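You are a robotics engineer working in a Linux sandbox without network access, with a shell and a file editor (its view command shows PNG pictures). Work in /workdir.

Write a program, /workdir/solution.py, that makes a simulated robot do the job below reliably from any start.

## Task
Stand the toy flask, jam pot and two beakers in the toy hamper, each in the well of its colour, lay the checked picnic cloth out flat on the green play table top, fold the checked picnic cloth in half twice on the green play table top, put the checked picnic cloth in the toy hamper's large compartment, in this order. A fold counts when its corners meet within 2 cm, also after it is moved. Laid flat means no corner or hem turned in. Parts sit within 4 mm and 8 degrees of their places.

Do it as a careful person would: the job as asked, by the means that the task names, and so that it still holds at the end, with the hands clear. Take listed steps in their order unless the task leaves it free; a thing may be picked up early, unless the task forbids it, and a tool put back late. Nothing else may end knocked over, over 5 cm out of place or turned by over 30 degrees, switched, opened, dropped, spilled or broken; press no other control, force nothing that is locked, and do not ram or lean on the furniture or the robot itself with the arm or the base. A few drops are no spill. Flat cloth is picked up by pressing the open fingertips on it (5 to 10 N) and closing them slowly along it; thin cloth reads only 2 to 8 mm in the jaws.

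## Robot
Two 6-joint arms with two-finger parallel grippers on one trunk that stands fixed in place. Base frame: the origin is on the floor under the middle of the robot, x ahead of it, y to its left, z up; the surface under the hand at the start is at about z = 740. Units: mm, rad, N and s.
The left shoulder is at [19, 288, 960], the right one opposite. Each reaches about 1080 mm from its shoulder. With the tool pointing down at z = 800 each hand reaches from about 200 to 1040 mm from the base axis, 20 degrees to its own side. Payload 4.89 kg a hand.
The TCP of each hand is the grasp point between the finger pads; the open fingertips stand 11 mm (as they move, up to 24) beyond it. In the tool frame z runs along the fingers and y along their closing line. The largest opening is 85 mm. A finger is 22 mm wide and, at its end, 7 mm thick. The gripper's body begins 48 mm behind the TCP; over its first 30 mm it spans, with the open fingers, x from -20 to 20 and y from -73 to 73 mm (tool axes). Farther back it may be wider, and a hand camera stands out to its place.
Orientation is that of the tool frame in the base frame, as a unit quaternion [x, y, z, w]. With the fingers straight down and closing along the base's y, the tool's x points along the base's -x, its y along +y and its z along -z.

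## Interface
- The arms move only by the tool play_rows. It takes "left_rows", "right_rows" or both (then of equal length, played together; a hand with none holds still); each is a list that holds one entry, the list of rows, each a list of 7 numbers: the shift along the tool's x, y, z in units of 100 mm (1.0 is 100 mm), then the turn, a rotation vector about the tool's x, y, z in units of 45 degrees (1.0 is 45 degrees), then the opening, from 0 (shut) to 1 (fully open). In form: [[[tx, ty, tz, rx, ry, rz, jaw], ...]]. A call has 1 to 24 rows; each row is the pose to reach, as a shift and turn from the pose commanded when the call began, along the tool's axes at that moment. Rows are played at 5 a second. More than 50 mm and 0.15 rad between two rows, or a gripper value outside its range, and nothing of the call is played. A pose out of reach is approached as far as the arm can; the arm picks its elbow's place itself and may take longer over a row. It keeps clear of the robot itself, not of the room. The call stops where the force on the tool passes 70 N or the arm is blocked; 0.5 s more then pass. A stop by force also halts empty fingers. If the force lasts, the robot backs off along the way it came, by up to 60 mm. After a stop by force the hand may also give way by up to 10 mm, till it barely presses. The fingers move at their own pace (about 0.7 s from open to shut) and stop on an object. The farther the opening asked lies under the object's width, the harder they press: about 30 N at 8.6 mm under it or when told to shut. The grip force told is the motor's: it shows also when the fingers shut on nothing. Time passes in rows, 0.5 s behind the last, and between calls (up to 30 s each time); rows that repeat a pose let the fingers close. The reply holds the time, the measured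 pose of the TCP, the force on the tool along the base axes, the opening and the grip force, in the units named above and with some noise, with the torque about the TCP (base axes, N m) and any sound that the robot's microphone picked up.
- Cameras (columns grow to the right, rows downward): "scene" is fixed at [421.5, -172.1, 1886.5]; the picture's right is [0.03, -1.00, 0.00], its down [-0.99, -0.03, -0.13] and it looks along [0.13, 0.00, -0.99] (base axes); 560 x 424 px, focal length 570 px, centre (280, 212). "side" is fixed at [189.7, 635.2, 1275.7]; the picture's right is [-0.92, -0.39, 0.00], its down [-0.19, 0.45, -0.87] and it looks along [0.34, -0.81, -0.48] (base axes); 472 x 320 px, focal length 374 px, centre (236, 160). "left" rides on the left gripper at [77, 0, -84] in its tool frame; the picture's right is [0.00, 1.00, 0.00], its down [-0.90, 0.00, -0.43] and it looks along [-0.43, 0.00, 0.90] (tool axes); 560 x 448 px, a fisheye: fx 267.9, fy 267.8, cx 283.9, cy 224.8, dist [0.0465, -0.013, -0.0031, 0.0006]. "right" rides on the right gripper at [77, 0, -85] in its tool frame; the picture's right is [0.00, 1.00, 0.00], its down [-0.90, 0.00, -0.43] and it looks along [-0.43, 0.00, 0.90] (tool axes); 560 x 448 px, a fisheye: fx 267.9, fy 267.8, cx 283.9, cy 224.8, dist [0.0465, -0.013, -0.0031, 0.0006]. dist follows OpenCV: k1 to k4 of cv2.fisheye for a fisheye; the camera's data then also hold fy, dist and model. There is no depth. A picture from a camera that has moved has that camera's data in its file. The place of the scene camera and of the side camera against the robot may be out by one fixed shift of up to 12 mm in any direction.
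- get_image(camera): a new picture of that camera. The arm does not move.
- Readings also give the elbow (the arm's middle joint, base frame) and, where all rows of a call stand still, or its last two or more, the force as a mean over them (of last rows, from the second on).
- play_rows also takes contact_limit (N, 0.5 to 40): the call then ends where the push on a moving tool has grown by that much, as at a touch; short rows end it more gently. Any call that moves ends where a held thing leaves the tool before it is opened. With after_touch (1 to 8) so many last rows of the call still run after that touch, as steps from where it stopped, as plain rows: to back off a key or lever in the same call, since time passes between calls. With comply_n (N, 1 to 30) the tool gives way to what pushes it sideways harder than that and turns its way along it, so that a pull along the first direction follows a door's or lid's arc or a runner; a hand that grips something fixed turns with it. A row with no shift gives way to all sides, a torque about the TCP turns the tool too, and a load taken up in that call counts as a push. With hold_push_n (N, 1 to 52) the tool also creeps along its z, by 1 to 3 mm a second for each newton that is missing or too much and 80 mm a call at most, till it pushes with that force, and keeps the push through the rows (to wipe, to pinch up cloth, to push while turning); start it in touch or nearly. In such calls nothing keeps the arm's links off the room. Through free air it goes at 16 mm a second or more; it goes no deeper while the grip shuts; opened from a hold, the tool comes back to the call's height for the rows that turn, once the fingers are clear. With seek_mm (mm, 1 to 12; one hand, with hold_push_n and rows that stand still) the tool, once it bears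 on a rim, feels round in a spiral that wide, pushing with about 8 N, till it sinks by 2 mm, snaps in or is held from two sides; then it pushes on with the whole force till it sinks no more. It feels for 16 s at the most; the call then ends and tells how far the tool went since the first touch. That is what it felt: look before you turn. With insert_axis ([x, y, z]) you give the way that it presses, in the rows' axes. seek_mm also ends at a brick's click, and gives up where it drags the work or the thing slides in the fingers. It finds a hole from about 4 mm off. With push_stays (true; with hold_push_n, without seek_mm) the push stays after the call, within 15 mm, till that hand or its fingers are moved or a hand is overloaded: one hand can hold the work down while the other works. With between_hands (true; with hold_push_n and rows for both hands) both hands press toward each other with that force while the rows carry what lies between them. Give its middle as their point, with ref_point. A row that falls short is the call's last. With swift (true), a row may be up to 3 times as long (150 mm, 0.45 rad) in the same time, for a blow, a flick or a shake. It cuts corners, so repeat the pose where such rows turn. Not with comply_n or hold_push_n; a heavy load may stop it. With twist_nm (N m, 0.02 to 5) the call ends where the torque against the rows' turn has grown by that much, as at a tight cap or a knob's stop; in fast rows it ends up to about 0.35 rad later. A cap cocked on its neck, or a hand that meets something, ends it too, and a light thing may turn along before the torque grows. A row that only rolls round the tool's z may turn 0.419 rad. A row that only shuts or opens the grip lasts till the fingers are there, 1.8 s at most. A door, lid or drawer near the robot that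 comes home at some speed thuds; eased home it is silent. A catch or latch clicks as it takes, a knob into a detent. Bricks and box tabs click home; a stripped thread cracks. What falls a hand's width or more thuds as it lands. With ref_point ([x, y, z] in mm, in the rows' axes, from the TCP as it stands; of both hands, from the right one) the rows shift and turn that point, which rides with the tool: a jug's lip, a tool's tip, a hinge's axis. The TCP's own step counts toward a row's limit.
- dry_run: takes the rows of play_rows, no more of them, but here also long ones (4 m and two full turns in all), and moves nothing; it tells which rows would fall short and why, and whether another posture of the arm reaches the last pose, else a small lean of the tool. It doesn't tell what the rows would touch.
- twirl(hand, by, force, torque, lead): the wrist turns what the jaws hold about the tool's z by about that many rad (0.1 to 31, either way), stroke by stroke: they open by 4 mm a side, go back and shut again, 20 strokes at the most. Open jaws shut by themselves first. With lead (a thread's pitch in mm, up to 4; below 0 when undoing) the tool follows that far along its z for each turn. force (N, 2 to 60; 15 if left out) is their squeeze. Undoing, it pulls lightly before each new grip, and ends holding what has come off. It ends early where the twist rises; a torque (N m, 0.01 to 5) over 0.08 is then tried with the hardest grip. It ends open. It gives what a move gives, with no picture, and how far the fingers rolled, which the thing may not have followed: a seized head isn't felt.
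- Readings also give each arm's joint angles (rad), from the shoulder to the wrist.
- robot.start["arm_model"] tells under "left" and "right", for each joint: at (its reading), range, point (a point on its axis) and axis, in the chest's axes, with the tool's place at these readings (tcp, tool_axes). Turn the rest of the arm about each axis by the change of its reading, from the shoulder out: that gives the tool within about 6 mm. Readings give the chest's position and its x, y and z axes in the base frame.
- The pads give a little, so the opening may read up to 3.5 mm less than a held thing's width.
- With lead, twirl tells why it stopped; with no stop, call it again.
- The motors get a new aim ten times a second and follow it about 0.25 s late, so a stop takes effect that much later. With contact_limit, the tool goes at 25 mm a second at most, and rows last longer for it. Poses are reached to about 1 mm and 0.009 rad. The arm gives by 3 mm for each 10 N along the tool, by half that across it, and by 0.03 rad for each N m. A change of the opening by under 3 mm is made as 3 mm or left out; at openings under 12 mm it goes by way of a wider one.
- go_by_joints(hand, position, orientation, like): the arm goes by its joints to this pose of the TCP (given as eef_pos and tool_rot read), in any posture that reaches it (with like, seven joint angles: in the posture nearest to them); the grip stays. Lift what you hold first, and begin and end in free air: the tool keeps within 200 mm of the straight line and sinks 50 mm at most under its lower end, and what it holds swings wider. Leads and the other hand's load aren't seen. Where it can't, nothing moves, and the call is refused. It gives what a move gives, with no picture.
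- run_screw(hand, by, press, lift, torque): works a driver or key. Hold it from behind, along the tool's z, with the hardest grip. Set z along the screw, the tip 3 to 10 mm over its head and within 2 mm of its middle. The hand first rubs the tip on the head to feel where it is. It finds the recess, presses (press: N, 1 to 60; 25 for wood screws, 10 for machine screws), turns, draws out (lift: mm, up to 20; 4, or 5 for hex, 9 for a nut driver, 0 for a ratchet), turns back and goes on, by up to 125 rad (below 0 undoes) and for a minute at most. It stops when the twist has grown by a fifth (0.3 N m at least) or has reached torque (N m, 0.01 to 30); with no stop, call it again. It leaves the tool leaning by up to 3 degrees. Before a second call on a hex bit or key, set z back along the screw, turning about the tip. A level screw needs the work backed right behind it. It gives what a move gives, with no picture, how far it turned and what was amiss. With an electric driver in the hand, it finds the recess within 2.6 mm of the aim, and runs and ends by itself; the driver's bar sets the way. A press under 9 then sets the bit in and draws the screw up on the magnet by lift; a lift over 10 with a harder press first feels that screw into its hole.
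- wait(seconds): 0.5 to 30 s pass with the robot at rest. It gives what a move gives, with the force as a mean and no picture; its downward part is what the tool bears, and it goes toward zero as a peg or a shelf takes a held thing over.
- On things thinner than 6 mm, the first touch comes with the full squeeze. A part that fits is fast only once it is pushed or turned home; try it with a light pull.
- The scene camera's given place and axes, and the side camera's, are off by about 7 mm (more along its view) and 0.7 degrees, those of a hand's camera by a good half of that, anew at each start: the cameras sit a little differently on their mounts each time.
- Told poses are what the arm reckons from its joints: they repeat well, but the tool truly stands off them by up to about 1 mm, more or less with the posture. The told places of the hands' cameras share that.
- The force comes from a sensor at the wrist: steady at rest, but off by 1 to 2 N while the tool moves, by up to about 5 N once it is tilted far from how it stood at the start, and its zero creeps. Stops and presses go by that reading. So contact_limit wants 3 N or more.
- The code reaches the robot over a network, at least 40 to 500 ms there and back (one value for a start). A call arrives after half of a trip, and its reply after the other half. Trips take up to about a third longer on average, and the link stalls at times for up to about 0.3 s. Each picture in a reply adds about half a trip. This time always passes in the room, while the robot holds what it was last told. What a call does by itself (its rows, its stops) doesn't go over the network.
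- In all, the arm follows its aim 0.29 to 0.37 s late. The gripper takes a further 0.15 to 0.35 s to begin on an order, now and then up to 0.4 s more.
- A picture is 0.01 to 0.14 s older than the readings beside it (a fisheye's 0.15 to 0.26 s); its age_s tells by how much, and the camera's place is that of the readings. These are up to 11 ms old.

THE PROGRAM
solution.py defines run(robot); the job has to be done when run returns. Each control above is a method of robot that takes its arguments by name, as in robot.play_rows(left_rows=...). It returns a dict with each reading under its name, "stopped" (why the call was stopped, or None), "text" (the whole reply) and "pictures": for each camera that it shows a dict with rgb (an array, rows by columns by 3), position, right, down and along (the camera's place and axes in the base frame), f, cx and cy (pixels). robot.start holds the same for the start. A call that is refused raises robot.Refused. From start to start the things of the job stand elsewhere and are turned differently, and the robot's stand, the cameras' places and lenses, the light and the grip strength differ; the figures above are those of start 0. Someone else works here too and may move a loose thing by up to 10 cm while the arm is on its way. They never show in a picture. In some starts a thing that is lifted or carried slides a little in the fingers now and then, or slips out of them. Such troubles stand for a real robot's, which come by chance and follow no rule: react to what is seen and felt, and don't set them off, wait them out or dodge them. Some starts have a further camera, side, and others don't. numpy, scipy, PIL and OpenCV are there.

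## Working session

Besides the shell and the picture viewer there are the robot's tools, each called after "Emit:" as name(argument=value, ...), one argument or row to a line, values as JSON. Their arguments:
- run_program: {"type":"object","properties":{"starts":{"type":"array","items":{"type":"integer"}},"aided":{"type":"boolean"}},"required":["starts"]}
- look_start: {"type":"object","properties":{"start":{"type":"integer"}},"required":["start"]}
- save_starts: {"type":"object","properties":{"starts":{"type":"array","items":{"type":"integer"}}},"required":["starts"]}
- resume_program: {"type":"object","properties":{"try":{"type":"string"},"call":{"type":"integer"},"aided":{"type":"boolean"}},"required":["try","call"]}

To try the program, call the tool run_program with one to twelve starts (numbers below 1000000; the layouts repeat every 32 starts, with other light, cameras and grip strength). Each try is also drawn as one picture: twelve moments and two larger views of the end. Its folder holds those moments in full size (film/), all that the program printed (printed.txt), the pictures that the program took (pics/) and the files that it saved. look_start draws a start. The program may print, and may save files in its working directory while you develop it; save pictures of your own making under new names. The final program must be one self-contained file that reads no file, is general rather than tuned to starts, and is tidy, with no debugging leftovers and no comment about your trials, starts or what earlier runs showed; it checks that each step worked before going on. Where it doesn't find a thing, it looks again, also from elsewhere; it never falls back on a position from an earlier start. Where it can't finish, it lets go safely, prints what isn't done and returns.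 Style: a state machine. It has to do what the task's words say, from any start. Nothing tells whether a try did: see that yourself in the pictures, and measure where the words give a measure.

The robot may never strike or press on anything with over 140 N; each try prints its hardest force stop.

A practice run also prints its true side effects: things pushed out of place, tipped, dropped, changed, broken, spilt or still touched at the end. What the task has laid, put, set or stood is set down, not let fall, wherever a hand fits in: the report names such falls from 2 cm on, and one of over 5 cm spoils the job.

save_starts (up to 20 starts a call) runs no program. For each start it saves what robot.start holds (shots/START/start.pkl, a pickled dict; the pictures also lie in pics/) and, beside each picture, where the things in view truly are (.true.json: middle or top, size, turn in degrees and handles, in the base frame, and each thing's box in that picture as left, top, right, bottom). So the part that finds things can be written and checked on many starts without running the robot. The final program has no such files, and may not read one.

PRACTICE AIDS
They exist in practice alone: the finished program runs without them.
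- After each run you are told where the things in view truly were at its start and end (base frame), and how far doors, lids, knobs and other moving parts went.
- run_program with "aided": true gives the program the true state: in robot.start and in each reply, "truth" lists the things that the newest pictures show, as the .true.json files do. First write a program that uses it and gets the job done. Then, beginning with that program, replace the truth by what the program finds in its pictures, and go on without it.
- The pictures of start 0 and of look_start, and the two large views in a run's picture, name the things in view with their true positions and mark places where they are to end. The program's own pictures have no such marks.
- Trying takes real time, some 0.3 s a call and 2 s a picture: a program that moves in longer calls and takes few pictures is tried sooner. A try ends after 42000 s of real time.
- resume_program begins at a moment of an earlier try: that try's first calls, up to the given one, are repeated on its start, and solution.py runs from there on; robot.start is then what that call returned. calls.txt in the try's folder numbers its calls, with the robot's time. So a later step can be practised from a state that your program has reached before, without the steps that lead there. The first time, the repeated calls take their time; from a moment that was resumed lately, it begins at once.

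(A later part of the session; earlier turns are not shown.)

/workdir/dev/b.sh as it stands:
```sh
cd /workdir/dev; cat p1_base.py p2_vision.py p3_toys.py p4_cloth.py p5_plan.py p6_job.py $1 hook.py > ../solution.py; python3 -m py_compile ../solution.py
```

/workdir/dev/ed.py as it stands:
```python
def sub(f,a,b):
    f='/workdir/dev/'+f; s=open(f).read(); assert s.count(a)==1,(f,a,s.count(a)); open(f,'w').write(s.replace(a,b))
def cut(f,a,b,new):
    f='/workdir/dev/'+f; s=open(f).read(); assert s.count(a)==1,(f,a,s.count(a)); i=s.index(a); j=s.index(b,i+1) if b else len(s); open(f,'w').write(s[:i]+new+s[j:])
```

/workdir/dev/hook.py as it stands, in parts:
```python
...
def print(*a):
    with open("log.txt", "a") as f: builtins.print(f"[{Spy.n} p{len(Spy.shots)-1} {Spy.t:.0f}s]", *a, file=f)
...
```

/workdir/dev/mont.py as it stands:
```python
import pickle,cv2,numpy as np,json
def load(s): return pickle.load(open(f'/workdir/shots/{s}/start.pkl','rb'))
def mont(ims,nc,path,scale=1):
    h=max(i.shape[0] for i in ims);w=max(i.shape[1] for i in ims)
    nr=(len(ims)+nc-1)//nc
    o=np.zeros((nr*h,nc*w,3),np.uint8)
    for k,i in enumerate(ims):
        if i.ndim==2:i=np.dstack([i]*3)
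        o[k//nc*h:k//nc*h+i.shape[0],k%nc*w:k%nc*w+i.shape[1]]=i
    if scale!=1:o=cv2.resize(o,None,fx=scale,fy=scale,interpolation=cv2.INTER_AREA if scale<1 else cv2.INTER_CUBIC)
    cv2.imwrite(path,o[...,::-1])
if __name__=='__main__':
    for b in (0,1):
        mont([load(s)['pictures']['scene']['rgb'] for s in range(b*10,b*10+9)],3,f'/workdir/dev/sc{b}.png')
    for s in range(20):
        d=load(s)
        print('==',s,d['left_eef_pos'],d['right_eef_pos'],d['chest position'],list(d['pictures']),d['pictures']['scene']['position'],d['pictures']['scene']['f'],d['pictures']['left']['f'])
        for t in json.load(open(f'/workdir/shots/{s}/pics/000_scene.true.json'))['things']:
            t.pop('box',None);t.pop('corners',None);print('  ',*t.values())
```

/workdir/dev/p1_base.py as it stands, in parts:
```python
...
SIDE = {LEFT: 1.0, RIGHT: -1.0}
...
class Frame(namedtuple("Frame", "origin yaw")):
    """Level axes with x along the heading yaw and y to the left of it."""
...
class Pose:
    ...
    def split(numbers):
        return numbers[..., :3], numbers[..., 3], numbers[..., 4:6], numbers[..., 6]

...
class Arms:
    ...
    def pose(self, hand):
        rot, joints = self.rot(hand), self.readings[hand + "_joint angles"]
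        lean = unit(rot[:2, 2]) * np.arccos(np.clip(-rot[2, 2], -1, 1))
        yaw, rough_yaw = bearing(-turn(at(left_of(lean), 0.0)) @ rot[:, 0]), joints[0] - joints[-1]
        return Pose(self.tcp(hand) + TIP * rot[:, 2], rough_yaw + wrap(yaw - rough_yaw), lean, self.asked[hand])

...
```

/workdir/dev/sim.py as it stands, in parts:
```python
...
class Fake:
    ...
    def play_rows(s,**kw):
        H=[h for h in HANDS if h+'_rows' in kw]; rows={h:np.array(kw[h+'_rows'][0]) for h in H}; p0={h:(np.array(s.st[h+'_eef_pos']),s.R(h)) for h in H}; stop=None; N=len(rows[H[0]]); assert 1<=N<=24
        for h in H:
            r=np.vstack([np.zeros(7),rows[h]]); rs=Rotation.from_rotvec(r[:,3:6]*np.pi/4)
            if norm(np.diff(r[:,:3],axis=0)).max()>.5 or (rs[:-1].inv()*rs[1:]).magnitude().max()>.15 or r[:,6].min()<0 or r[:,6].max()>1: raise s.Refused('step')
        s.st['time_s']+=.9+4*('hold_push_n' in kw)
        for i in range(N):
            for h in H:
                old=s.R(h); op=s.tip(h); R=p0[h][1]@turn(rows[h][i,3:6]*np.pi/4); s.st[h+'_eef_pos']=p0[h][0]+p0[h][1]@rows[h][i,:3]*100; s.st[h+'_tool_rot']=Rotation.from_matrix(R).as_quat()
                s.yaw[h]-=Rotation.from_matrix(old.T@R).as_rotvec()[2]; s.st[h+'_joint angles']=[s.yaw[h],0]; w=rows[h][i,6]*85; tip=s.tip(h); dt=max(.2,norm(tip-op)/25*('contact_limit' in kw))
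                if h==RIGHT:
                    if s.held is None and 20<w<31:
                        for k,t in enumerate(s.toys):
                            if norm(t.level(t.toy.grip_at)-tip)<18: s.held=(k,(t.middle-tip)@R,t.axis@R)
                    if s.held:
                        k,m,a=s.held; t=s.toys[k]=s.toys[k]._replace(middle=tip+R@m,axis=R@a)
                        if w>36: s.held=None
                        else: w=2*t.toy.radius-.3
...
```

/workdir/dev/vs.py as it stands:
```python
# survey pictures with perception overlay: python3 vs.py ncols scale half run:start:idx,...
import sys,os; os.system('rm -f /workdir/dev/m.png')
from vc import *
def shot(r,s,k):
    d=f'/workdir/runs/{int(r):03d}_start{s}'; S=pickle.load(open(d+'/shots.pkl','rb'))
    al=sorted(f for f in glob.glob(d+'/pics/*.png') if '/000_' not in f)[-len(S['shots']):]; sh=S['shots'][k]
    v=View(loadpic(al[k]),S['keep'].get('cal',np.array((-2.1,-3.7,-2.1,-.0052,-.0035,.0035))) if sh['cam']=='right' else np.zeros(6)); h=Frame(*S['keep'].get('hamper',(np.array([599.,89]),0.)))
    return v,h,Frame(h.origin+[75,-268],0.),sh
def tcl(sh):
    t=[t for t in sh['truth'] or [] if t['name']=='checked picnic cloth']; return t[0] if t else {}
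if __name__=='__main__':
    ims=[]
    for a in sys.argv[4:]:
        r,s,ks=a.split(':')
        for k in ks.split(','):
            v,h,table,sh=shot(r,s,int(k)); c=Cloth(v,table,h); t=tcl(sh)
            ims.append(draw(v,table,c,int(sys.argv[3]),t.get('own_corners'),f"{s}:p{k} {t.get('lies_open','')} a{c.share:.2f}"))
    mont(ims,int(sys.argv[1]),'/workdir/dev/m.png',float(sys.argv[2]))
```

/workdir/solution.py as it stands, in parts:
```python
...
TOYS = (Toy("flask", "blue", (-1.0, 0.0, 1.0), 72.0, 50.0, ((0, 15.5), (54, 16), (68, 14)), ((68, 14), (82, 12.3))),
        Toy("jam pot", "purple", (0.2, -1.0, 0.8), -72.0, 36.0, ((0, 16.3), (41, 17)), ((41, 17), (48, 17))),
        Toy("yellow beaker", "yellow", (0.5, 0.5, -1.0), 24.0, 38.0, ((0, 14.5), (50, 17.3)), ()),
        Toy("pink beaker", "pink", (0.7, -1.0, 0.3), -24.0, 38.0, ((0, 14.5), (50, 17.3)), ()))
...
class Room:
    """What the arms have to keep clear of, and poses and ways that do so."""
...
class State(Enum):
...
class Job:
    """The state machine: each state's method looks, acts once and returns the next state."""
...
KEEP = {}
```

```bash
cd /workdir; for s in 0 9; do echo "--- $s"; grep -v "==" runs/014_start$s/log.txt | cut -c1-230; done
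```

```text
--- 0
[6 p2 13s] cal 12 [-2.6 -3.3 -1.8] [-0.2 -0.   0.1] [599.1  82.6] -0.02 rms 0.08
[12 p5 23s] take flask lean 0.0 [-0.  -0.7  0. ] 0.92
[16 p7 28s] hamper [[-0.1, -0.2], [-0.1, -0.1], [-0.1, -0.3]]
[16 p7 28s] slid [-1.8 -0.2  0.4] 1.0
[18 p7 32s] set flask [ 0.2  0.8 -0.2]
[20 p8 34s] in well flask 0.7 0.91
[24 p10 40s] take jam pot lean 0.0 [ 0. -0.  0.] 0.9
[28 p12 45s] hamper [[-0.2, 1.0]]
[28 p12 45s] slid [-1.3  0.5  0.7] 0.0
[30 p12 50s] set jam pot [ 0.9  0.8 -0.1]
[32 p13 52s] in well jam pot 0.1 0.92
[36 p15 58s] take yellow beaker lean 0.0 [0.3 0.2 0. ] 0.94
[40 p17 63s] hamper [[0.2, 0.7], [0.0, 0.9]]
[40 p17 63s] slid [-0.9 -0.4  2.1] -2.0
[42 p17 67s] set yellow beaker [-0.1  0.4  0. ]
[44 p18 70s] in well yellow beaker 0.3 0.84
[48 p20 75s] take pink beaker lean 0.0 [-0.2  0.2  0. ] 0.85
[52 p22 80s] hamper [[-0.1, 1.0]]
[52 p22 80s] slid [-0.7  0.   2. ] -3.0
[54 p22 84s] set pink beaker [ 0.1  0.2 -0.1]
[56 p23 86s] in well pink beaker 0.3 0.9
[58 p24 90s] SEE 525,-363,3 530,-272,1 571,-286,2 663,-477,3 open 0.23 top 59 share 0.24 True [155. 205. 155. 205.] unev 91.4
[58 p24 90s] CHOSE [(1, 91, 1.0), ('-', 100, 0.4)] d 230 merit 1.7 cost 0.8 swing -0.5 lead -180 out [84, -45] of [(1, 1.0), (3, 0.0), ('-', 0.4), (0, 0.0), ('-', 0.4)]
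[60 p24 102s] pinched [('r', 2.2, 1.7, 0.0, 0.3), ('l', 1.9, 1.9, 0.0, 0.3)]
[61 p24 106s]   ! ['left hand out of reach, approached as far as the arm can: row 17 (row 17: joint 6 at its end (1 is at the shou']
[61 p24 106s] While trying to lay the cloth out flat: the left hand fell short of its pose
[63 p24 110s]   ! ['left hand out of reach, approached as far as the arm can: row 2 (row 2: joint 6 at its end (1 is at the should']
[63 p24 110s] While letting go: the left hand fell short of its pose
[65 p24 114s]   ! ['left hand out of reach, approached as far as the arm can: row 3 (row 3: joint 6 at its end (1 is at the should']
[65 p24 114s] While letting go: the left hand fell short of its pose
[66 p24 118s]   ! ['left hand out of reach, approached as far as the arm can: row 13 (row 13: joint 6 at its end (1 is at the shou']
[66 p24 118s] While trying to lay the cloth out flat: the left hand fell short of its pose
[67 p24 119s]   ! ['left hand out of reach, approached as far as the arm can: row 2 (row 2: joint 6 at its end (1 is at the should']
[67 p24 119s] While letting go: the left hand fell short of its pose
[68 p24 120s]   ! ['left hand out of reach, approached as far as the arm can: row 3 (row 3: joint 6 at its end (1 is at the should']
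[68 p24 120s] While trying to lay the cloth out flat: the left hand fell short of its pose
[69 p24 122s]   ! ['left hand out of reach, approached as far as the arm can: row 3 (row 3: joint 6 at its end (1 is at the should']
[69 p24 122s] While letting go: the left hand fell short of its pose
[70 p24 123s]   ! ['left hand out of reach, approached as far as the arm can: row 2 (row 2: joint 6 at its end (1 is at the should']
[70 p24 123s] While trying to lay the cloth out flat: the left hand fell short of its pose
[71 p24 124s]   ! ['left hand out of reach, approached as far as the arm can: row 4 (row 4: joint 6 at its end (1 is at the should']
[71 p24 124s] While letting go: the left hand fell short of its pose
[72 p24 126s]   ! ['left hand out of reach, approached as far as the arm can: row 2 (row 2: joint 6 at its end (1 is at the should']
[72 p24 126s] While trying to lay the cloth out flat: the left hand fell short of its pose
[73 p24 127s]   ! ['left hand out of reach, approached as far as the arm can: row 2 (row 2: joint 6 at its end (1 is at the should']
[73 p24 127s] While letting go: the left hand fell short of its pose
[74 p24 128s]   ! ['left hand out of reach, approached as far as the arm can: row 2 (row 2: joint 6 at its end (1 is at the should']
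[74 p24 128s] While trying to lay the cloth out flat: the left hand fell short of its pose
[75 p24 130s]   ! ['left hand out of reach, approached as far as the arm can: row 3 (row 3: joint 6 at its end (1 is at the should']
[75 p24 130s] While letting go: the left hand fell short of its pose
[76 p24 131s]   ! ['left hand out of reach, approached as far as the arm can: row 2 (row 2: joint 6 at its end (1 is at the should']
[76 p24 131s] While trying to lay the cloth out flat: the left hand fell short of its pose
[77 p24 133s]   ! ['left hand out of reach, approached as far as the arm can: row 5 (row 5: joint 6 at its end (1 is at the should']
[77 p24 133s] While letting go: the left hand fell short of its pose
[78 p24 134s]   ! ['left hand out of reach, approached as far as the arm can: row 2 (row 2: joint 6 at its end (1 is at the should']
[78 p24 134s] While trying to lay the cloth out flat: the left hand fell short of its pose
[79 p24 135s]   ! ['left hand out of reach, approached as far as the arm can: row 2 (row 2: joint 6 at its end (1 is at the should']
[79 p24 135s] While letting go: the left hand fell short of its pose
[80 p24 136s]   ! ['left hand out of reach, approached as far as the arm can: row 2 (row 2: joint 6 at its end (1 is at the should']
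[80 p24 136s] While letting go: the left hand fell short of its pose
[80 p24 136s] Not done: lay the cloth out flat; fold the cloth in half; fold the cloth in half again; put the cloth in the hamper; make sure that the hamper is packed.
[80 p24 136s] real 530
--- 9
[6 p2 13s] cal 12 [-1.2  1.1 -5.8] [-0.  -0.1 -0.1] [700.2  81.9] -0.19 rms 0.11
[12 p5 24s] take flask lean 0.0 [ 0.2 -0.2  0. ] 0.88
[16 p7 29s] hamper [[0.1, -0.1], [0.1, -0.0], [0.1, 0.0]]
[16 p7 29s] slid [-1.6  0.   1. ] 0.0
[18 p7 33s] set flask [ 0.3  0.3 -0.1]
[20 p8 35s] in well flask 0.8 0.9
[24 p10 42s] take jam pot lean 0.0 [ 0.1 -0.2  0. ] 0.89
[28 p12 48s] hamper [[0.5, 0.6], [0.4, 0.5]]
[28 p12 48s] slid [-0.4  0.2  0.8] 0.0
[30 p12 52s] set jam pot [ 0.3 -0.1 -0.4]
[32 p13 54s] in well jam pot 0.8 0.91
[36 p15 59s] take yellow beaker lean 0.0 [-0.1  1.1  0. ] 0.94
[40 p17 64s] hamper [[-0.2, 0.2], [-0.2, 0.3]]
[40 p17 64s] slid [-0.6  0.3  2.2] -3.0
[42 p17 68s] set yellow beaker [ 0.1 -0.5 -0.3]
[44 p18 70s] in well yellow beaker 0.3 0.83
[48 p20 76s] take pink beaker lean 0.0 [ 0.  -0.1  0. ] 0.88
[52 p22 82s] hamper [[-0.2, 0.8]]
[52 p22 82s] slid [-1.2 -0.1  2.1] -2.0
[54 p22 86s] set pink beaker [ 0.4 -0.2 -0.2]
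[56 p23 88s] in well pink beaker 0.5 0.89
[58 p24 92s] SEE 641,-361,1 627,-273,1 698,-295,1 808,-406,1 open 0.25 top 58 share 0.27 True [194. 112. 213. 140.] unev 27.5
[58 p24 92s] CHOSE [('-', 75, 0.8), (1, 89, 0.5)] d 207 merit 1.3 cost 1.7 swing -0.8 lead -180 out [69, -49] of [(1, 0.5), ('-', 0.8)]
[60 p24 110s] pinched [('r', 1.8, 2.8, 0.0, 0.6), ('l', 3.1, 2.1, 0.2, 0.6)]
[61 p24 114s]   ! ['left hand out of reach, approached as far as the arm can: row 18 (row 18: joint 6 at its end (1 is at the shou']
[61 p24 114s] While trying to lay the cloth out flat: the left hand fell short of its pose
[62 p24 116s] While letting go: there is no free way for the hands
[63 p24 118s] While letting go: there is no free way for the hands
[63 p24 118s] While trying to lay the cloth out flat: there is no free way for the hands
[63 p24 118s] While letting go: there is no free way for the hands
[63 p24 118s] While trying to lay the cloth out flat: there is no free way for the hands
[63 p24 118s] While letting go: there is no free way for the hands
[63 p24 118s] While trying to lay the cloth out flat: there is no free way for the hands
[63 p24 118s] While letting go: there is no free way for the hands
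[63 p24 118s] While trying to lay the cloth out flat: there is no free way for the hands
[63 p24 118s] While letting go: there is no free way for the hands
[63 p24 118s] While trying to lay the cloth out flat: there is no free way for the hands
[63 p24 118s] While letting go: there is no free way for the hands
[63 p24 118s] While trying to lay the cloth out flat: there is no free way for the hands
[63 p24 118s] While letting go: there is no free way for the hands
[63 p24 118s] While trying to lay the cloth out flat: there is no free way for the hands
[63 p24 118s] While letting go: there is no free way for the hands
[63 p24 118s] While letting go: there is no free way for the hands
[63 p24 118s] Not done: lay the cloth out flat; fold the cloth in half; fold the cloth in half again; put the cloth in the hamper; make sure that the hamper is packed.
[63 p24 118s] real 527
```

```bash
cd /workdir && cat > dev/lg.py <<'E'
# compact logs: python3 lg.py run [-t] [-w width] [starts...]   (-t: toy part too)
import sys,glob,re
a=sys.argv[1:]; T='-t' in a; W=200
if '-w' in a: i=a.index('-w'); W=int(a[i+1]); del a[i:i+2]
a=[x for x in a if x!='-t']; r=int(a[0]); ss=a[1:] or sorted((d.split('start')[1] for d in glob.glob(f'/workdir/runs/{r:03d}_*')),key=int)
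for s in ss:
    print('---',s); seen=set()
    for l in open(f'/workdir/runs/{r:03d}_start{s}/log.txt'):
        m=re.match(r'\[(\d+) p(-?\d+) (\d+)s\] +(.*)',l)
        if not m: print(l.rstrip()[:W]); continue
        t=m[4]
        if t.startswith(('==','real')) or not T and t.startswith(('cal ','take ','hamper','slid','set ','in well')): continue
        t=t.replace('out of reach, approached as far as the arm can','OOR').replace('While trying to ','T:').replace('While letting go','LG').replace('lay the cloth out flat','flat')
        if t.startswith(('!','T:','LG')):
            k=re.sub(r'\d+','',t)[:70]
            if k in seen: continue
            seen.add(k)
        else: seen=set() if t.startswith('pinched') else seen
        print(f'{m[1]} p{m[2]}',t[:W] if not t.startswith('Not done') else t[:40])
E
python3 - <<'E'
import pickle
st=pickle.load(open('/workdir/shots/0/start.pkl','rb'))
for h in('left','right'):
    m=st['arm_model'][h]; J=m['joints'] if 'joints' in m else m
    print(h,[(round(j['at'],2),[round(x,2) for x in j['range']],[round(x,2) for x in j['axis']]) for j in J])
E
python3 dev/lg.py 14 2 3 8 12 20 24 | grep -v SEE | cut -c1-170
```

```text
--- 2
31 p12 rim [124.8  66.9] [0.5, -0.3, 0.5]
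61 p24 CHOSE [(1, 88, 0.9), ('-', 88, 0.4)] d 150 merit 1.2 cost 1.7 swing 1.5 lead -180 out [41, -3] of [(1, 0.9), (3, 0.0), ('-', 0.4), (0, 0.0)]
63 p24 pinched [('r', 2.0, 8.9, 0.2, 0.6), ('l', 6.4, 3.3, 0.0, 0.6)]
64 p24 ! ['left hand OOR: row 6 (row 6: joint 6 at its end (1 is at the should']
64 p24 T:flat: the left hand fell short of its pose
66 p24 LG: the left hand fell short of its pose
83 p24 Not done: flat; fold the cloth in half; 
--- 3
58 p24 CHOSE [(3, 76, 0.9), ('-', 82, 0.5)] d 171 merit 1.2 cost 1.7 swing 1.5 lead 90 out [-48, -30] of [(3, 0.9), (1, 0.0), ('-', 0.5), (0, 0.0)]
60 p24 pinched [('r', 2.1, 1.1, 0.0, 0.3), ('l', 3.7, 2.2, 0.0, 0.3)]
61 p24 ! ['left hand OOR: row 16 (row 16: joint 6 at its end (1 is at the shou']
61 p24 T:flat: the left hand fell short of its pose
63 p24 ! ['left hand OOR: row 3 (row 3: joint 6 at its end (1 is at the should']
63 p24 LG: the left hand fell short of its pose
67 p24 ! ['left hand OOR: row 3 (row 3: joint 3, 6 at its end (1 is at the sho']
80 p24 Not done: flat; fold the cloth in half; 
--- 8
31 p12 rim [-148.5 -184.1] [-0.3, 0.1, 0.2]
34 p12 rim [-30.9  39.1] [-0.7, -0.1, 0.1]
37 p12 rim [-219.8  136.6] [0.1, -0.3, 0.5]
40 p12 rim [-137.6   38.8] [-0.3, -0.2, 0.3]
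43 p12 rim [ 72.6 136.5] [-0.6, -0.3, -0.2]
73 p24 CHOSE [(1, 82, 0.7), (3, 91, 0.6)] d 261 merit 1.8 cost 0.8 swing -0.7 lead -180 out [12, -69] of [(1, 0.7), (3, 0.6), ('-', 0.6)]
75 p24 pinched [('r', 1.5, 4.2, 0.0, 0.3), ('l', 6.9, 2.2, 0.0, 0.3)]
76 p24 ! ['stopped in row 5 (left hand): the held thing left the tool; the commanded pose is now the measured one']
76 p24 T:flat: stopped in row 5 (left hand): the held thing left the tool; the commanded pose is now the measured one
78 p24 ! ['left hand OOR: row 14 (row 14: joint 6 at its end (1 is at the shou']
78 p24 LG: the left hand fell short of its pose
79 p24 ! ['left hand OOR: row 2 (row 2: joint 6 at its end (1 is at the should']
79 p24 T:flat: the left hand fell short of its pose
93 p24 Not done: flat; fold the cloth in half; 
--- 12
58 p24 CHOSE [(3, 86, 0.8), (1, 102, 0.7)] d 203 merit 1.3 cost 2.7 swing -0.4 lead -180 out [16, -124] of [(1, 0.7), (3, 0.8), (0, 0.0)]
61 p24 pinched [('r', 2.1, 1.7, 0.0, 0.9), ('l', 2.1, 7.7, 0.6, 0.9)]
64 p24 stretched True 225 336 [2.1, 2.1]
65 p25 taut 844,-310,112 885,-182,283 894,-192,279 927,-435,291 open 0.23 top 332
70 p26 laid 713,-225,1 566,-150,1 608,-171,1 594,-404,1 open 0.35 top 50
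74 p27 CHOSE [(3, 88, 1.0), ('-', 91, 1.0)] d 254 merit 2.6 cost 1.5 swing 2.3 lead 90 out [-46, 28] of [(3, 1.0), ('-', 1.0)]
76 p27 pinched [('r', 2.1, 1.7, 0.0, 0.1), ('l', 2.1, 1.3, 0.0, 0.1)]
77 p27 ! ['left hand OOR: row 16 (row 16: joint 6 at its end (1 is at the shou']
77 p27 T:flat: the left hand fell short of its pose
79 p27 ! ['left hand OOR: row 2 (row 2: joint 6 at its end (1 is at the should']
79 p27 LG: the left hand fell short of its pose
90 p27 ! ['left hand OOR: row 2 (row 2: joint 3, 6 at its end (1 is at the sho']
94 p27 Not done: flat; fold the cloth in half; 
--- 20
58 p24 CHOSE [(1, 87, 0.9), (3, 44, 0.0)] d 232 merit 1.0 cost 2.0 swing 0.7 lead 90 out [-73, 112] of [(3, 0.0), (1, 0.9), ('-', 0.5), ('-', 0.3), (0, 0.0)]
60 p24 pinched [('r', 7.1, 3.2, 0.1, 0.5), ('l', 2.0, 1.9, 0.0, 0.5)]
61 p24 ! ['left hand OOR: row 16 (row 16: joint 6 at its end (1 is at the shou']
61 p24 T:flat: the left hand fell short of its pose
63 p24 ! ['left hand OOR: row 2 (row 2: joint 6 at its end (1 is at the should']
63 p24 LG: the left hand fell short of its pose
80 p24 Not done: flat; fold the cloth in half; 
--- 24
36 p15 T:stand the toys in their wells: the yellow beaker is not between the jaws
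65 p27 CHOSE [(1, 89, 1.0), ('-', 103, 0.6)] d 166 merit 1.4 cost 1.5 swing -0.3 lead -180 out [41, -54] of [(1, 1.0), ('-', 0.4), ('-', 0.6), (3, 0.1)]
68 p27 pinched [('r', 3.3, 3.0, 0.0, 0.3), ('l', 2.0, 4.2, 0.3, 0.3)]
69 p27 ! ['left hand OOR: row 15 (row 15: joint 6 at its end (1 is at the shou']
69 p27 T:flat: the left hand fell short of its pose
70 p27 LG: there is no free way for the hands
71 p27 T:flat: there is no free way for the hands
71 p27 Not done: flat; fold the cloth in half; Traceback (most recent call last):
  File "<stdin>", line 5, in <module>
TypeError: string indices must be integers, not 'str'
```

```bash
cd /workdir && python3 - <<'E'
import pickle,numpy as np
for n in (0,15):
  st=pickle.load(open(f'/workdir/shots/{n}/start.pkl','rb'))
  for h in('left','right'):
    m=st['arm_model'][h]; print(h,{k:np.round(m[k],2).tolist() for k in('at','range','axis')} if n==0 else np.round(m['range'],2).tolist())
E
python3 dev/lg.py 14 1 -t| sed -n '14,60p' | cut -c1-200; python3 dev/lg.py 14 4 5 30 | cut -c1-200
```

```text
left {'at': [0.3, 0.34, 0.0, 1.44, 1.78, 1.57, 0.3], 'range': [[-2.97, 2.97], [-1.66, 1.95], [0.0, 0.0], [0.03, 2.86], [-1.15, 4.76], [-2.97, 2.97], [-3.05, 3.05]], 'axis': [[0.0, 0.0, -1.0], [0.3, 0.95, 0.0], [0.0, 0.0, 0.0], [0.3, 0.95, 0.0], [-0.3, -0.95, 0.0], [0.95, -0.3, 0.0], [-0.0, 0.0, 1.0]]}
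right {'at': [-0.13, -0.11, 0.0, 1.87, 1.76, 1.57, -0.13], 'range': [[-2.97, 2.97], [-1.66, 1.95], [0.0, 0.0], [0.03, 2.86], [-1.15, 4.76], [-2.97, 2.97], [-3.05, 3.05]], 'axis': [[0.0, 0.0, 1.0], [0.13, 0.99, 0.0], [0.0, 0.0, 0.0], [0.13, 0.99, 0.0], [-0.13, -0.99, 0.0], [-0.99, 0.13, 0.0], [-0.0, 0.0, -1.0]]}
left [[-2.97, 2.97], [-1.66, 1.95], [0.0, 0.0], [0.03, 2.86], [-1.15, 4.76], [-2.97, 2.97], [-3.05, 3.05]]
right [[-2.97, 2.97], [-1.66, 1.95], [0.0, 0.0], [0.03, 2.86], [-1.15, 4.76], [-2.97, 2.97], [-3.05, 3.05]]
34 p12 slid [-0.2 -0.5  0.5] 0.0
36 p12 set jam pot [ 0.3 -0.4  0.2]
38 p13 in well jam pot 0.7 0.9
42 p15 take yellow beaker lean 0.0 [-0.2  0.1  0. ] 0.95
46 p17 hamper [[-0.2, -1.0], [-0.3, -0.9]]
46 p17 slid [ 0.  -0.4 -0.1] -2.0
48 p17 set yellow beaker [ 0.6 -0.  -4.4]
50 p18 in well yellow beaker 0.4 0.81
54 p20 take pink beaker lean 0.0 [ 0.  -0.1  0. ] 0.89
57 p21 ! ['stopped in row 6 (right hand): the held thing left the tool; the commanded pose is now the measured one']
57 p21 T:stand the toys in their wells: stopped in row 6 (right hand): the held thing left the tool; the commanded pose is now the measured one
63 p23 T:stand the toys in their wells: the pink beaker can't be reached
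87 p32 Not done: stand the toys in their wells;
--- 4
58 p24 SEE 710,-275,1 727,-185,1 747,-226,9 875,-387,8 open 0.23 top 76 share 0.24 True [228. 144. 228. 144.] unev 79.8
58 p24 CHOSE [(3, 77, 0.9), (1, 88, 0.9)] d 255 merit 2.0 cost 2.7 swing 0.9 lead 90 out [-69, 23] of [(3, 0.9), (1, 0.9), ('-', 0.4), ('-', 0.5), (0, 0.0)]
60 p24 pinched [('r', 2.4, 1.3, 0.0, 0.7), ('l', 2.4, 3.2, 0.1, 0.7)]
63 p24 stretched True 248 304 [2.4, 2.4]
64 p25 taut 771,-394,123 669,-431,282 739,-386,198 946,-415,304 open 0.18 top 330
69 p26 laid 734,-247,1 626,-110,4 732,-215,1 905,-102,2 open 0.31 top 45
73 p27 SEE 734,-247,1 622,-92,1 732,-215,1 921,-109,1 open 0.33 top 44 share 0.36 True [211. 255. 211. 255.] unev 139.2
73 p27 CHOSE [(0, 99, 1.0), ('-', 115, 0.0)] d 239 merit 1.0 cost 2.3 swing 2.3 lead 90 out [-9, 85] of [(1, 0.3), (3, 0.0), (0, 1.0)]
75 p27 pinched [('r', 2.1, 2.0, 0.0, 0.4), ('l', 5.7, 4.7, 0.3, 0.4)]
79 p27 stretched True 219 304 [2.7, 2.1]
80 p28 taut 900,-477,298 835,-472,89 675,-458,157 689,-421,300 open 0.14 top 340
85 p29 laid 870,-139,0 816,-348,4 580,-235,-55 667,-77,2 open 0.6 top 38
89 p30 SEE 877,-119,1 816,-348,4 587,-239,-64 646,-79,1 open 0.63 top 37 share 0.68 True [259. 256. 254. 200.] unev 30.9
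89 p30 CHOSE [(1, 84, 1.0), ('-', 73, 0.7)] d 264 merit 1.8 cost 3.0 swing 0.3 lead 0 out [-2, 49] of [('-', 0.7), (1, 1.0), (3, 0.0), (2, 0.0)]
91 p30 pinched [('r', 2.1, 1.4, 0.0, 0.5), ('l', 2.1, 4.0, 0.3, 0.5)]
94 p30 stretched True 220 336 [2.1, 2.1]
95 p31 taut 583,-95,299 579,-327,295 554,-331,56 550,-58,64 open 0.16 top 330
100 p32 laid 906,-65,1 908,-291,1 657,-309,1 649,-25,14 open 0.85 top 31
104 p33 SEE 923,-46,1 937,-287,1 657,-309,1 649,-25,14 open 0.9 top 22 share 0.96 True [302. 288. 250. 295.] unev 15.7
104 p33 CHOSE [(2, 91, 1.0), (1, 94, 0.9)] d 279 merit 2.6 cost 1.3 swing -1.6 lead -180 out [-2, 0] of [(2, 1.0), (1, 0.9), (3, 0.8), (0, 1.0)]
106 p33 pinched [('r', 11.1, 1.7, 0.0, 0.1), ('l', 1.5, 4.0, 0.2, 0.1)]
110 p33 stretched True 270 336 [1.5, 11.7]
111 p34 taut 1015,-371,69 1027,-352,304 1038,-55,299 1055,-96,43 open 0.1 top 325
116 p35 laid 926,-351,1 683,-356,3 688,-61,8 916,-69,13 open 0.86 top 20
120 p36 SEE 926,-351,1 660,-354,1 662,-68,1 916,-69,13 open 0.92 top 20 share 0.97 True [298. 268. 292. 282.] unev 10.9
120 p36 CHOSE [(0, 100, 1.0), (1, 72, 0.8)] d 266 merit 2.1 cost 2.5 swing -1.6 lead -180 out [5, -43] of [(1, 0.8), (0, 1.0), (3, 0.6), (2, 0.7)]
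123 p37 moved? 110 1
124 p37 pinched [('r', 2.1, 1.6, 0.0, 0.5), ('l', 1.5, 5.8, 0.4, 0.5)]
128 p37 ! ['left hand OOR: row 6 (row 6: joint 3 at its end (1 is at the should']
128 p37 stretched True 229 336 [1.5, 2.1]
129 p38 taut 965,-348,297 975,-87,302 1016,-80,53 975,-350,66 open 0.14 top 323
130 p38 T:flat: there is no room to lay the cloth
132 p38 LG: the left hand fell short of its pose
135 p38 T:flat: the left hand fell short of its pose
141 p38 Not done: flat; fold the cloth in half; 
--- 5
22 p9 T:stand the toys in their wells: the jam pot is not where it was
63 p26 SEE 751,-401,1 728,-313,1 784,-341,4 866,-443,1 open 0.21 top 63 share 0.22 True [165. 159. 165. 159.] unev 51.2
63 p26 CHOSE [(1, 91, 1.0)] d 0 merit 0.7 cost 0.7 swing -0.2 lead 119 out [44] of [(1, 1.0), (3, 0.2), ('-', 0.3), (0, 0.0)]
65 p26 pinched [('r', 2.1, 1.6, 0.0, 0.1)]
69 p27 laid 695,-313,1 633,-190,1 698,-315,1 766,-519,1 open 0.46 top 36
73 p28 SEE 695,-313,1 616,-183,1 698,-315,1 766,-519,1 open 0.48 top 32 share 0.51 True [352. 182. 352. 182.] unev 99.9
73 p28 CHOSE [(3, 88, 1.0), ('-', 139, 0.0)] d 353 merit 0.9 cost 2.6 swing -0.3 lead 0 out [-39, 15] of [(3, 1.0), (1, 0.0), ('-', 0.4)]
75 p28 pinched [('r', 10.7, 1.7, 0.0, 0.1), ('l', 4.0, 2.3, 0.0, 0.1)]
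78 p28 stretched False 334 336 [2.1, 10.5]
79 p29 taut 507,-334,122 505,-134,277 563,-289,151 523,-509,307 open 0.25 top 328
85 p30 laid 731,-258,2 571,-256,5 768,-275,4 919,-182,7 open 0.53 top 31
89 p31 SEE 731,-258,2 571,-256,6 768,-275,4 938,-170,1 open 0.55 top 30 share 0.59 False [183. 390. 183. 390.] unev 82.9
91 p32 SEE 731,-258,2 571,-256,6 768,-275,4 938,-170,1 open 0.55 top 30 share 0.58 True [180. 401. 180. 401.] unev 85.1
91 p32 CHOSE [('-', 98, 1.0), ('-', 136, 0.0)] d 311 merit 1.3 cost 1.6 swing -0.3 lead 75 out [-51, 6] of [('-', 0.8), ('-', 1.0), (1, 0.8)]
93 p32 pinched [('r', 2.1, 1.3, 0.0, 0.1), ('l', 3.1, 1.2, 0.0, 0.1)]
94 p32 ! ['left hand OOR: row 18 (row 18: the arm would meet the other arm; sh']
94 p32 T:flat: the left hand fell short of its pose
100 p33 laid 774,-362,1 745,-401,1 727,-344,1 629,-204,5 open 0.31 top 35
105 p34 SEE 775,-362,1 745,-401,1 727,-344,1 636,-180,3 open 0.32 top 35 share 0.34 True [300. 140. 300. 140.] unev 84.4
105 p34 CHOSE [(0, 92, 1.0), ('-', 79, 0.2)] d 265 merit 1.3 cost 2.2 swing 0.6 lead 75 out [-3, 19] of [(0, 1.0), (1, 0.0), (3, 0.0)]
107 p34 pinched [('r', 9.7, 1.7, 0.0, 0.3), ('l', 6.3, 1.8, 0.0, 0.3)]
111 p34 stretched True 228 336 [2.7, 2.3]
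112 p35 taut 838,-597,312 787,-562,70 700,-555,153 617,-510,320 open 0.14 top 331
117 p36 laid 896,-280,6 766,-475,2 720,-315,1 691,-208,19 open 0.54 top 44
121 p37 SEE 899,-264,1 765,-476,2 720,-315,1 684,-180,1 open 0.58 top 27 share 0.61 True [267. 259. 267. 259.] unev 85.4
121 p37 CHOSE [(1, 85, 1.0), ('-', 102, 0.7)] d 339 merit 1.6 cost 1.3 swing -0.3 lead -180 out [40, -62] of [(0, 0.0), (1, 1.0), ('-', 0.7)]
123 p37 pinched [('r', 2.1, 1.5, 0.0, 0.2), ('l', 2.1, 2.3, 0.0, 0.2)]
126 p37 stretched False 334 336 [2.1, 2.1]
127 p38 taut 1010,-310,197 967,-513,289 906,-331,111 942,-189,263 open 0.38 top 318
133 p39 laid 692,-364,1 620,-203,1 711,-339,1 800,-462,1 open 0.41 top 33
137 p40 SEE 692,-364,1 608,-171,1 711,-339,1 799,-461,1 open 0.43 top 33 share 0.45 True [360. 145. 360. 145.] unev 73.0
137 p40 CHOSE [(1, 88, 1.0)] d 0 merit 0.8 cost 0.8 swing -0.4 lead 119 out [-45] of [('-', 1.0), (1, 1.0)]
139 p40 pinched [('r', 2.1, 1.5, 0.0, 0.2)]
143 p41 laid 698,-337,1 619,-198,1 686,-347,1 742,-475,1 open 0.44 top 35
147 p42 SEE 698,-337,0 627,-176,1 686,-347,1 742,-475,1 open 0.47 top 35 share 0.50 True [348. 162. 348. 162.] unev 86.6
147 p42 CHOSE [('-', 97, 0.5), ('-', 121, 0.0)] d 295 merit 0.7 cost 1.6 swing -0.2 lead -180 out [-1, -10] of [(1, 0.2), ('-', 0.5)]
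149 p42 pinched [('r', 2.1, 1.3, 0.0, 0.1), ('l', 2.1, 1.7, 0.0, 0.1)]
152 p42 ! ['left hand OOR: row 4 (row 4: joint 3 at its end (1 is at the should']
152 p42 T:flat: the left hand fell short of its pose
154 p42 LG: the left hand fell short of its pose
159 p42 Not done: flat; fold the cloth in half; 
--- 30
31 p12 rim [  66.6 -138.6] [-0.3, 0.1, 0.3]
61 p24 SEE 464,-455,1 431,-377,1 480,-404,42 643,-490,2 open 0.22 top 65 share 0.23 True [226. 144. 226. 144.] unev 81.7
61 p24 CHOSE [('-', 95, 0.5), ('-', 94, 0.4)] d 154 merit 0.9 cost 1.9 swing 0.9 lead 90 out [-63, -10] of [(1, 0.1), ('-', 0.4), (3, 0.3), ('-', 0.5)]
64 p24 pinched [('r', 2.4, 3.5, 0.1, 0.3), ('l', 10.4, 3.4, 0.2, 0.3)]
67 p24 stretched True 166 336 [9.6, 2.4]
68 p25 taut 683,-551,55 509,-478,130 525,-585,285 691,-524,325 open 0.14 top 337
73 p26 laid 660,-426,1 445,-330,1 474,-265,20 648,-197,22 open 0.51 top 37
77 p27 SEE 659,-428,1 445,-330,1 477,-263,18 680,-204,1 open 0.54 top 43 share 0.58 True [218. 257. 215. 205.] unev 13.9
77 p27 CHOSE [(0, 86, 1.0), ('-', 97, 0.6)] d 322 merit 1.8 cost 0.8 swing -0.7 lead -180 out [35, -20] of [(0, 1.0), (1, 0.0), ('-', 0.6)]
79 p27 pinched [('r', 2.0, 1.8, 0.0, 0.1), ('l', 6.4, 1.8, 0.0, 0.1)]
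82 p27 ! ['left hand OOR: row 9 (row 9: joint 3 at its end (1 is at the should']
82 p27 T:flat: the left hand fell short of its pose
84 p27 ! ['left hand OOR: row 16 (row 16: joint 6 at its end (1 is at the shou']
84 p27 LG: the left hand fell short of its pose
99 p27 Not done: flat; fold the cloth in half; 
```

```bash
cd /workdir/dev && python3 vs.py 4 0.85 220 14:4:27,30,33,36 14:5:28,32,37,40 14:5:42 14:30:27 14:12:27 14:5:34 2>&1 | tail -3
```

```text
(no output)
```

View /workdir/dev/m.png

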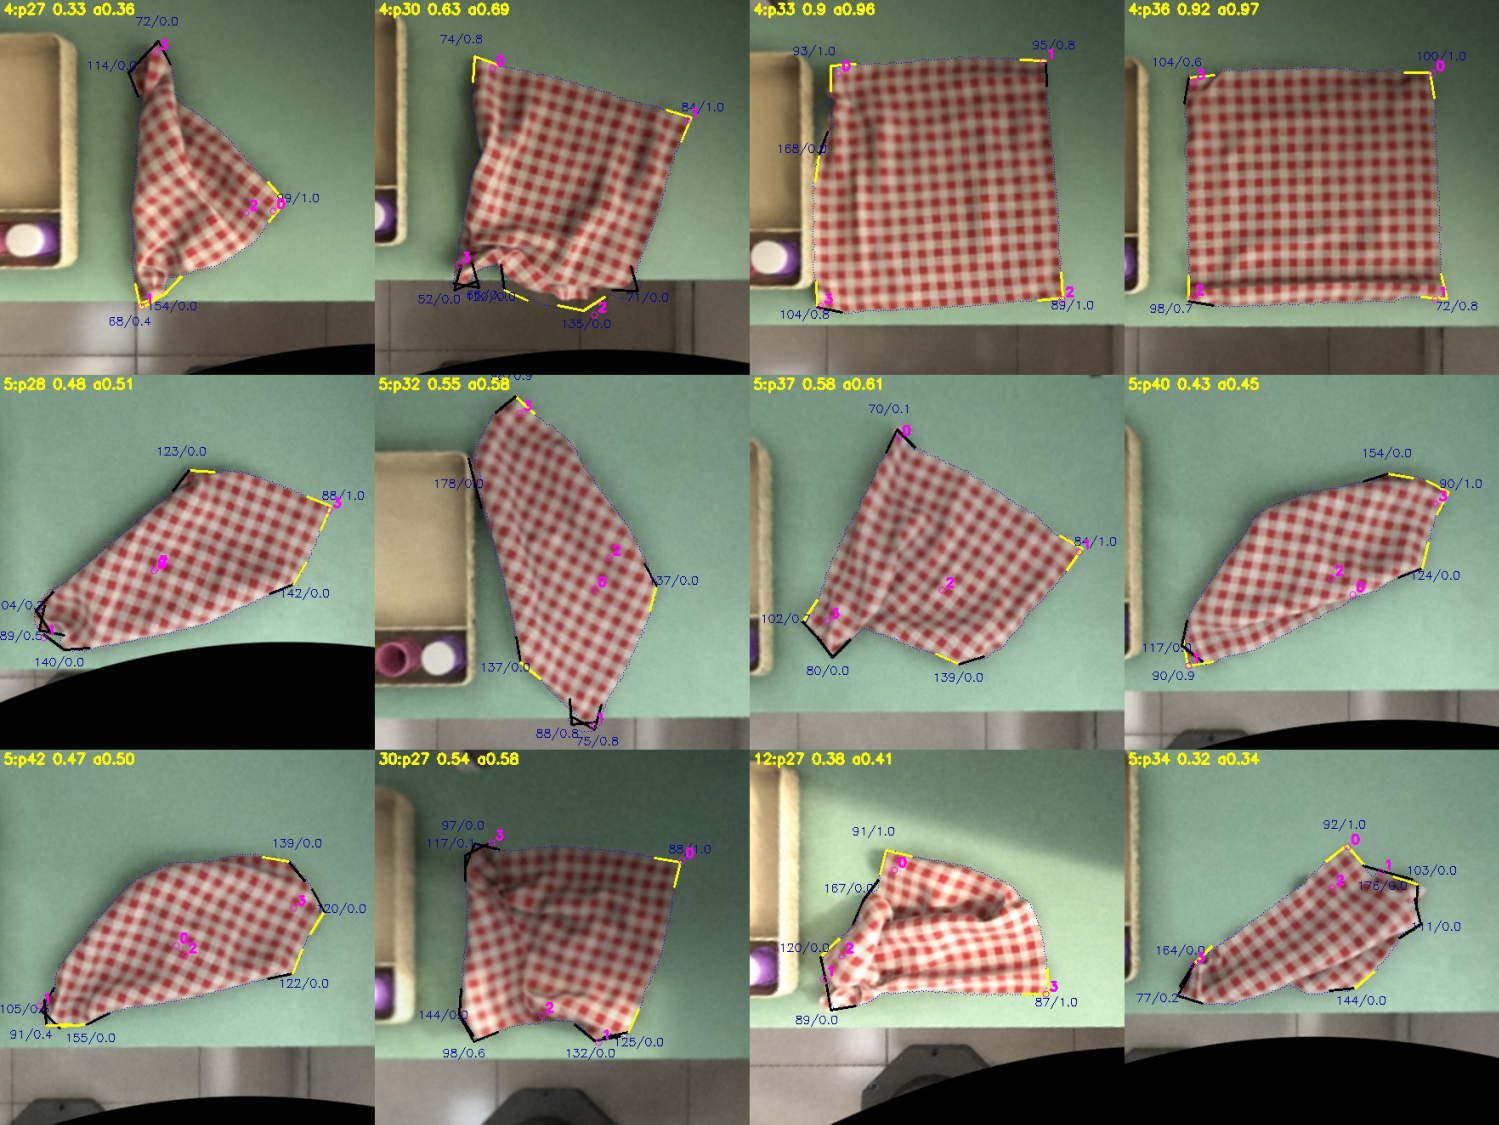

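```bash
cd /workdir/dev && python3 - <<'E'
from ed import *
sub('p1_base.py',"joints[0] - joints[-1]\n","SIDE[hand] * (joints[-1] - joints[0])\n")
sub('sim.py',"[s.yaw[h],0]","[-SIDE[h]*s.yaw[h],0]")
E
cat > rs.py <<'E'
# build solution.py for a resume: python3 rs.py run start STATE [extra.py]   (extra may define exp(job))
import sys,pickle,os,numpy as np
r,s,state=int(sys.argv[1]),sys.argv[2],sys.argv[3]
K=pickle.load(open(f'/workdir/runs/{r:03d}_start{s}/shots.pkl','rb'))['keep']
src=f'''

def _init(self, robot, plain=Job.__init__):
    robot.start = dict(robot.start, pictures={{}}); plain(self, robot)
    hamper = Frame(np.array({list(map(float,K['hamper'][0]))}), {float(K['hamper'][1])})
    self.room = Room(Frame(hamper.origin + [75, -268], 0.0), hamper); self.arms.mount_error = np.array({list(map(float,K['cal']))})
    KEEP.update(cal=self.arms.mount_error, hamper=tuple(hamper))
    if "{state}" != "STAND_TOYS": self.room.stood = list(TOYS)
Job.__init__ = _init
Job.survey = lambda self: exp(self) or State.{state}
def exp(job): pass
'''
for f in sys.argv[4:]: src+=open('/workdir/dev/'+f).read()
open('/workdir/dev/_rs.py','w').write(src); os.system('sh /workdir/dev/b.sh _rs.py')
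E
cat r1.py; cat ../runs/008_start0/log.txt | cut -c1-200; grep -h "joint 3 at" ../runs/014_start*/calls.txt | head -3 | cut -c1-300; sed -n '126,130p' ../runs/014_start4/calls.txt | cut -c1-300
```

```text
def run(robot):
    s = R(robot); A = s.arms; c = s.see("start"); P = pointing_down
    # brush the standing corners outward
    d = {LEFT: unit([-1, 1]), RIGHT: unit([-1, -.4])}; k = {LEFT: np.array([456, -74.]), RIGHT: np.array([452, -357.])}
    s.down({LEFT: Pose(at(k[LEFT] - 45 * d[LEFT], 744), P(-3 * np.pi / 4)), RIGHT: Pose(at(k[RIGHT] - 45 * d[RIGHT], 744), P(1.9))}, 0)
    A.move({h: Pose(at(k[h] + 4 * d[h], 744)) for h in HANDS}, step=8); print(s.F(LEFT), s.F(RIGHT)); s.up(HANDS, 50); A.look(LEFT); c = s.see("brushed")
    # ridge pinch at the far corners: left across the hem, right along the diagonal
    s.pinch2({LEFT: Pose(at(c[0, :2] + [-27, -15], 745), P(-np.pi / 2)), RIGHT: Pose(at(c[3, :2] + [-27, 13], 745), P(np.pi / 2))}, 46)
    A.look(LEFT); s.see("pinched"); s.up(HANDS, 40); A.look(LEFT); s.see("lifted"); s.up(HANDS, -37)
    s.iron(HANDS, 50); A.look(LEFT); c = s.see("ironed")
    # steer
    m = c.mean(0); A.move({LEFT: Pose(np.array([450, 250, 950.]), P(-.8))})
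    s.down({RIGHT: Pose(at(m, 734), P(1.5))}, 85); s.jaws([RIGHT], [85] * 4, hold_push_n=5)
    A.move({RIGHT: Pose(A.tip(RIGHT) + [60, -60, 0])}, {RIGHT: Pose(None, P(.7))}, step=15, hold_push_n=5); print(s.F(RIGHT))
    s.up([RIGHT], 60); s.survey("steered"); c2 = TC(); print(c2.mean(0) - m, wrap(bearing(c2 - c2.mean(0)) - bearing(c - m)) * 57.3)
[2 p0 216s] start 736,-70,8 465,-82,15 460,-357,14 736,-360,1 open 0.97 top 15
[4 p0 224s] [ 0.  -0.7  0.3] [ 1.  -0.1  1. ]
[7 p2 225s] brushed 736,-70,8 452,-74,15 453,-358,11 736,-360,1 open 0.97 top 15
[9 p2 238s]   jaws [(1.9, 29.7, 1.2, 6.7), (2.2, 8.2, 0.8, 4.7)]
[11 p4 238s] pinched 721,-71,0 467,-74,15 465,-360,11 723,-359,1 open 0.9 top 17
[14 p6 240s] lifted 716,-70,25 471,-75,14 471,-359,11 714,-360,24 open 0.87 top 53
[16 p6 244s]   jaws [(50.3, 0.1, -1.7, 1.4), (50.3, 0.0, -1.4, 1.3)]
[19 p8 246s] ironed 743,-72,1 471,-74,14 469,-359,11 744,-361,1 open 0.94 top 14
[22 p8 253s]   jaws [(85.1, 0.1, -10.3, 0.4)]
[23 p8 257s] [-0.4 -0.7  4.7]
[26 p9 260s] steered 836,-194,1 567,-111,15 476,-300,10 713,-456,1 open 0.85 top 31 area 74320
[26 p9 260s] [ 41.2 -48.8   0. ] [-25.9 -15.9 -34.6 -24.7]
[26 p9 260s] real 1863
126 338.1 s play_rows
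127 339.2 s play_rows
128 341.1 s play_rows
129 341.3 s get_image
130 342.6 s play_rows
```

```bash
cd /workdir/dev && cat mp.py crop.py | head -32; python3 mp.py 3 0.9 14:4:36,37,35
```

```text
import sys,glob,cv2
import os; os.system('rm -f /workdir/dev/m.png')
from mont import mont
nc=int(sys.argv[1]); sc=float(sys.argv[2])
fs=[]
for a in sys.argv[3:]:
    r,s,ks=a.split(':')
    al=sorted(f for f in glob.glob(f'/workdir/runs/{int(r):03d}_start{s}/pics/*.png') if '/000_' not in f)
    for k in [k for k in ks.split(',') if not k.isdigit() or int(k)<len(al)]:
        if k=='all': fs+=al
        elif k[0]=='n': fs+=[f for f in al if f.split('/')[-1].startswith('%03d'%int(k[1:]))]
        elif k[0]=='f': fs+=sorted(glob.glob(f'/workdir/runs/{int(r):03d}_start{s}/{k[1:]}*.png'))
        elif '..' in k: a,b=k.split('..');fs+=al[int(a):int(b) if b else None]
        else: fs.append(al[int(k)])
ims=[]
for f in fs:
    im=cv2.imread(f)[...,::-1].copy();cv2.putText(im,f.split('/')[3][9:]+':'+f.split('/')[-1][:-4],(5,22),0,.7,(255,255,0),2);ims.append(im)
mont(ims,nc,'/workdir/dev/m.png',sc)
# python3 crop.py ncols scale x0 y0 x1 y1 run:start:idx,...
import os; os.system('rm -f /workdir/dev/m.png')
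import sys,glob,cv2
from mont import mont
nc=int(sys.argv[1]); sc=float(sys.argv[2]); x0,y0,x1,y1=map(int,sys.argv[3:7]); ims=[]
for a in sys.argv[7:]:
    r,s,ks=a.split(':')
    al=sorted(f for f in glob.glob(f'/workdir/runs/{int(r):03d}_start{s}/pics/*.png') if '/000_' not in f)
    for k in [k for k in ks.split(',') if not k.isdigit() or int(k)<len(al)]:
        im=cv2.imread(al[int(k)])[y0:y1,x0:x1,::-1].copy(); cv2.putText(im,f'{s}:p{k}',(3,14),0,.5,(255,255,0),2); ims.append(im)
mont(ims,nc,'/workdir/dev/m.png',sc)
```

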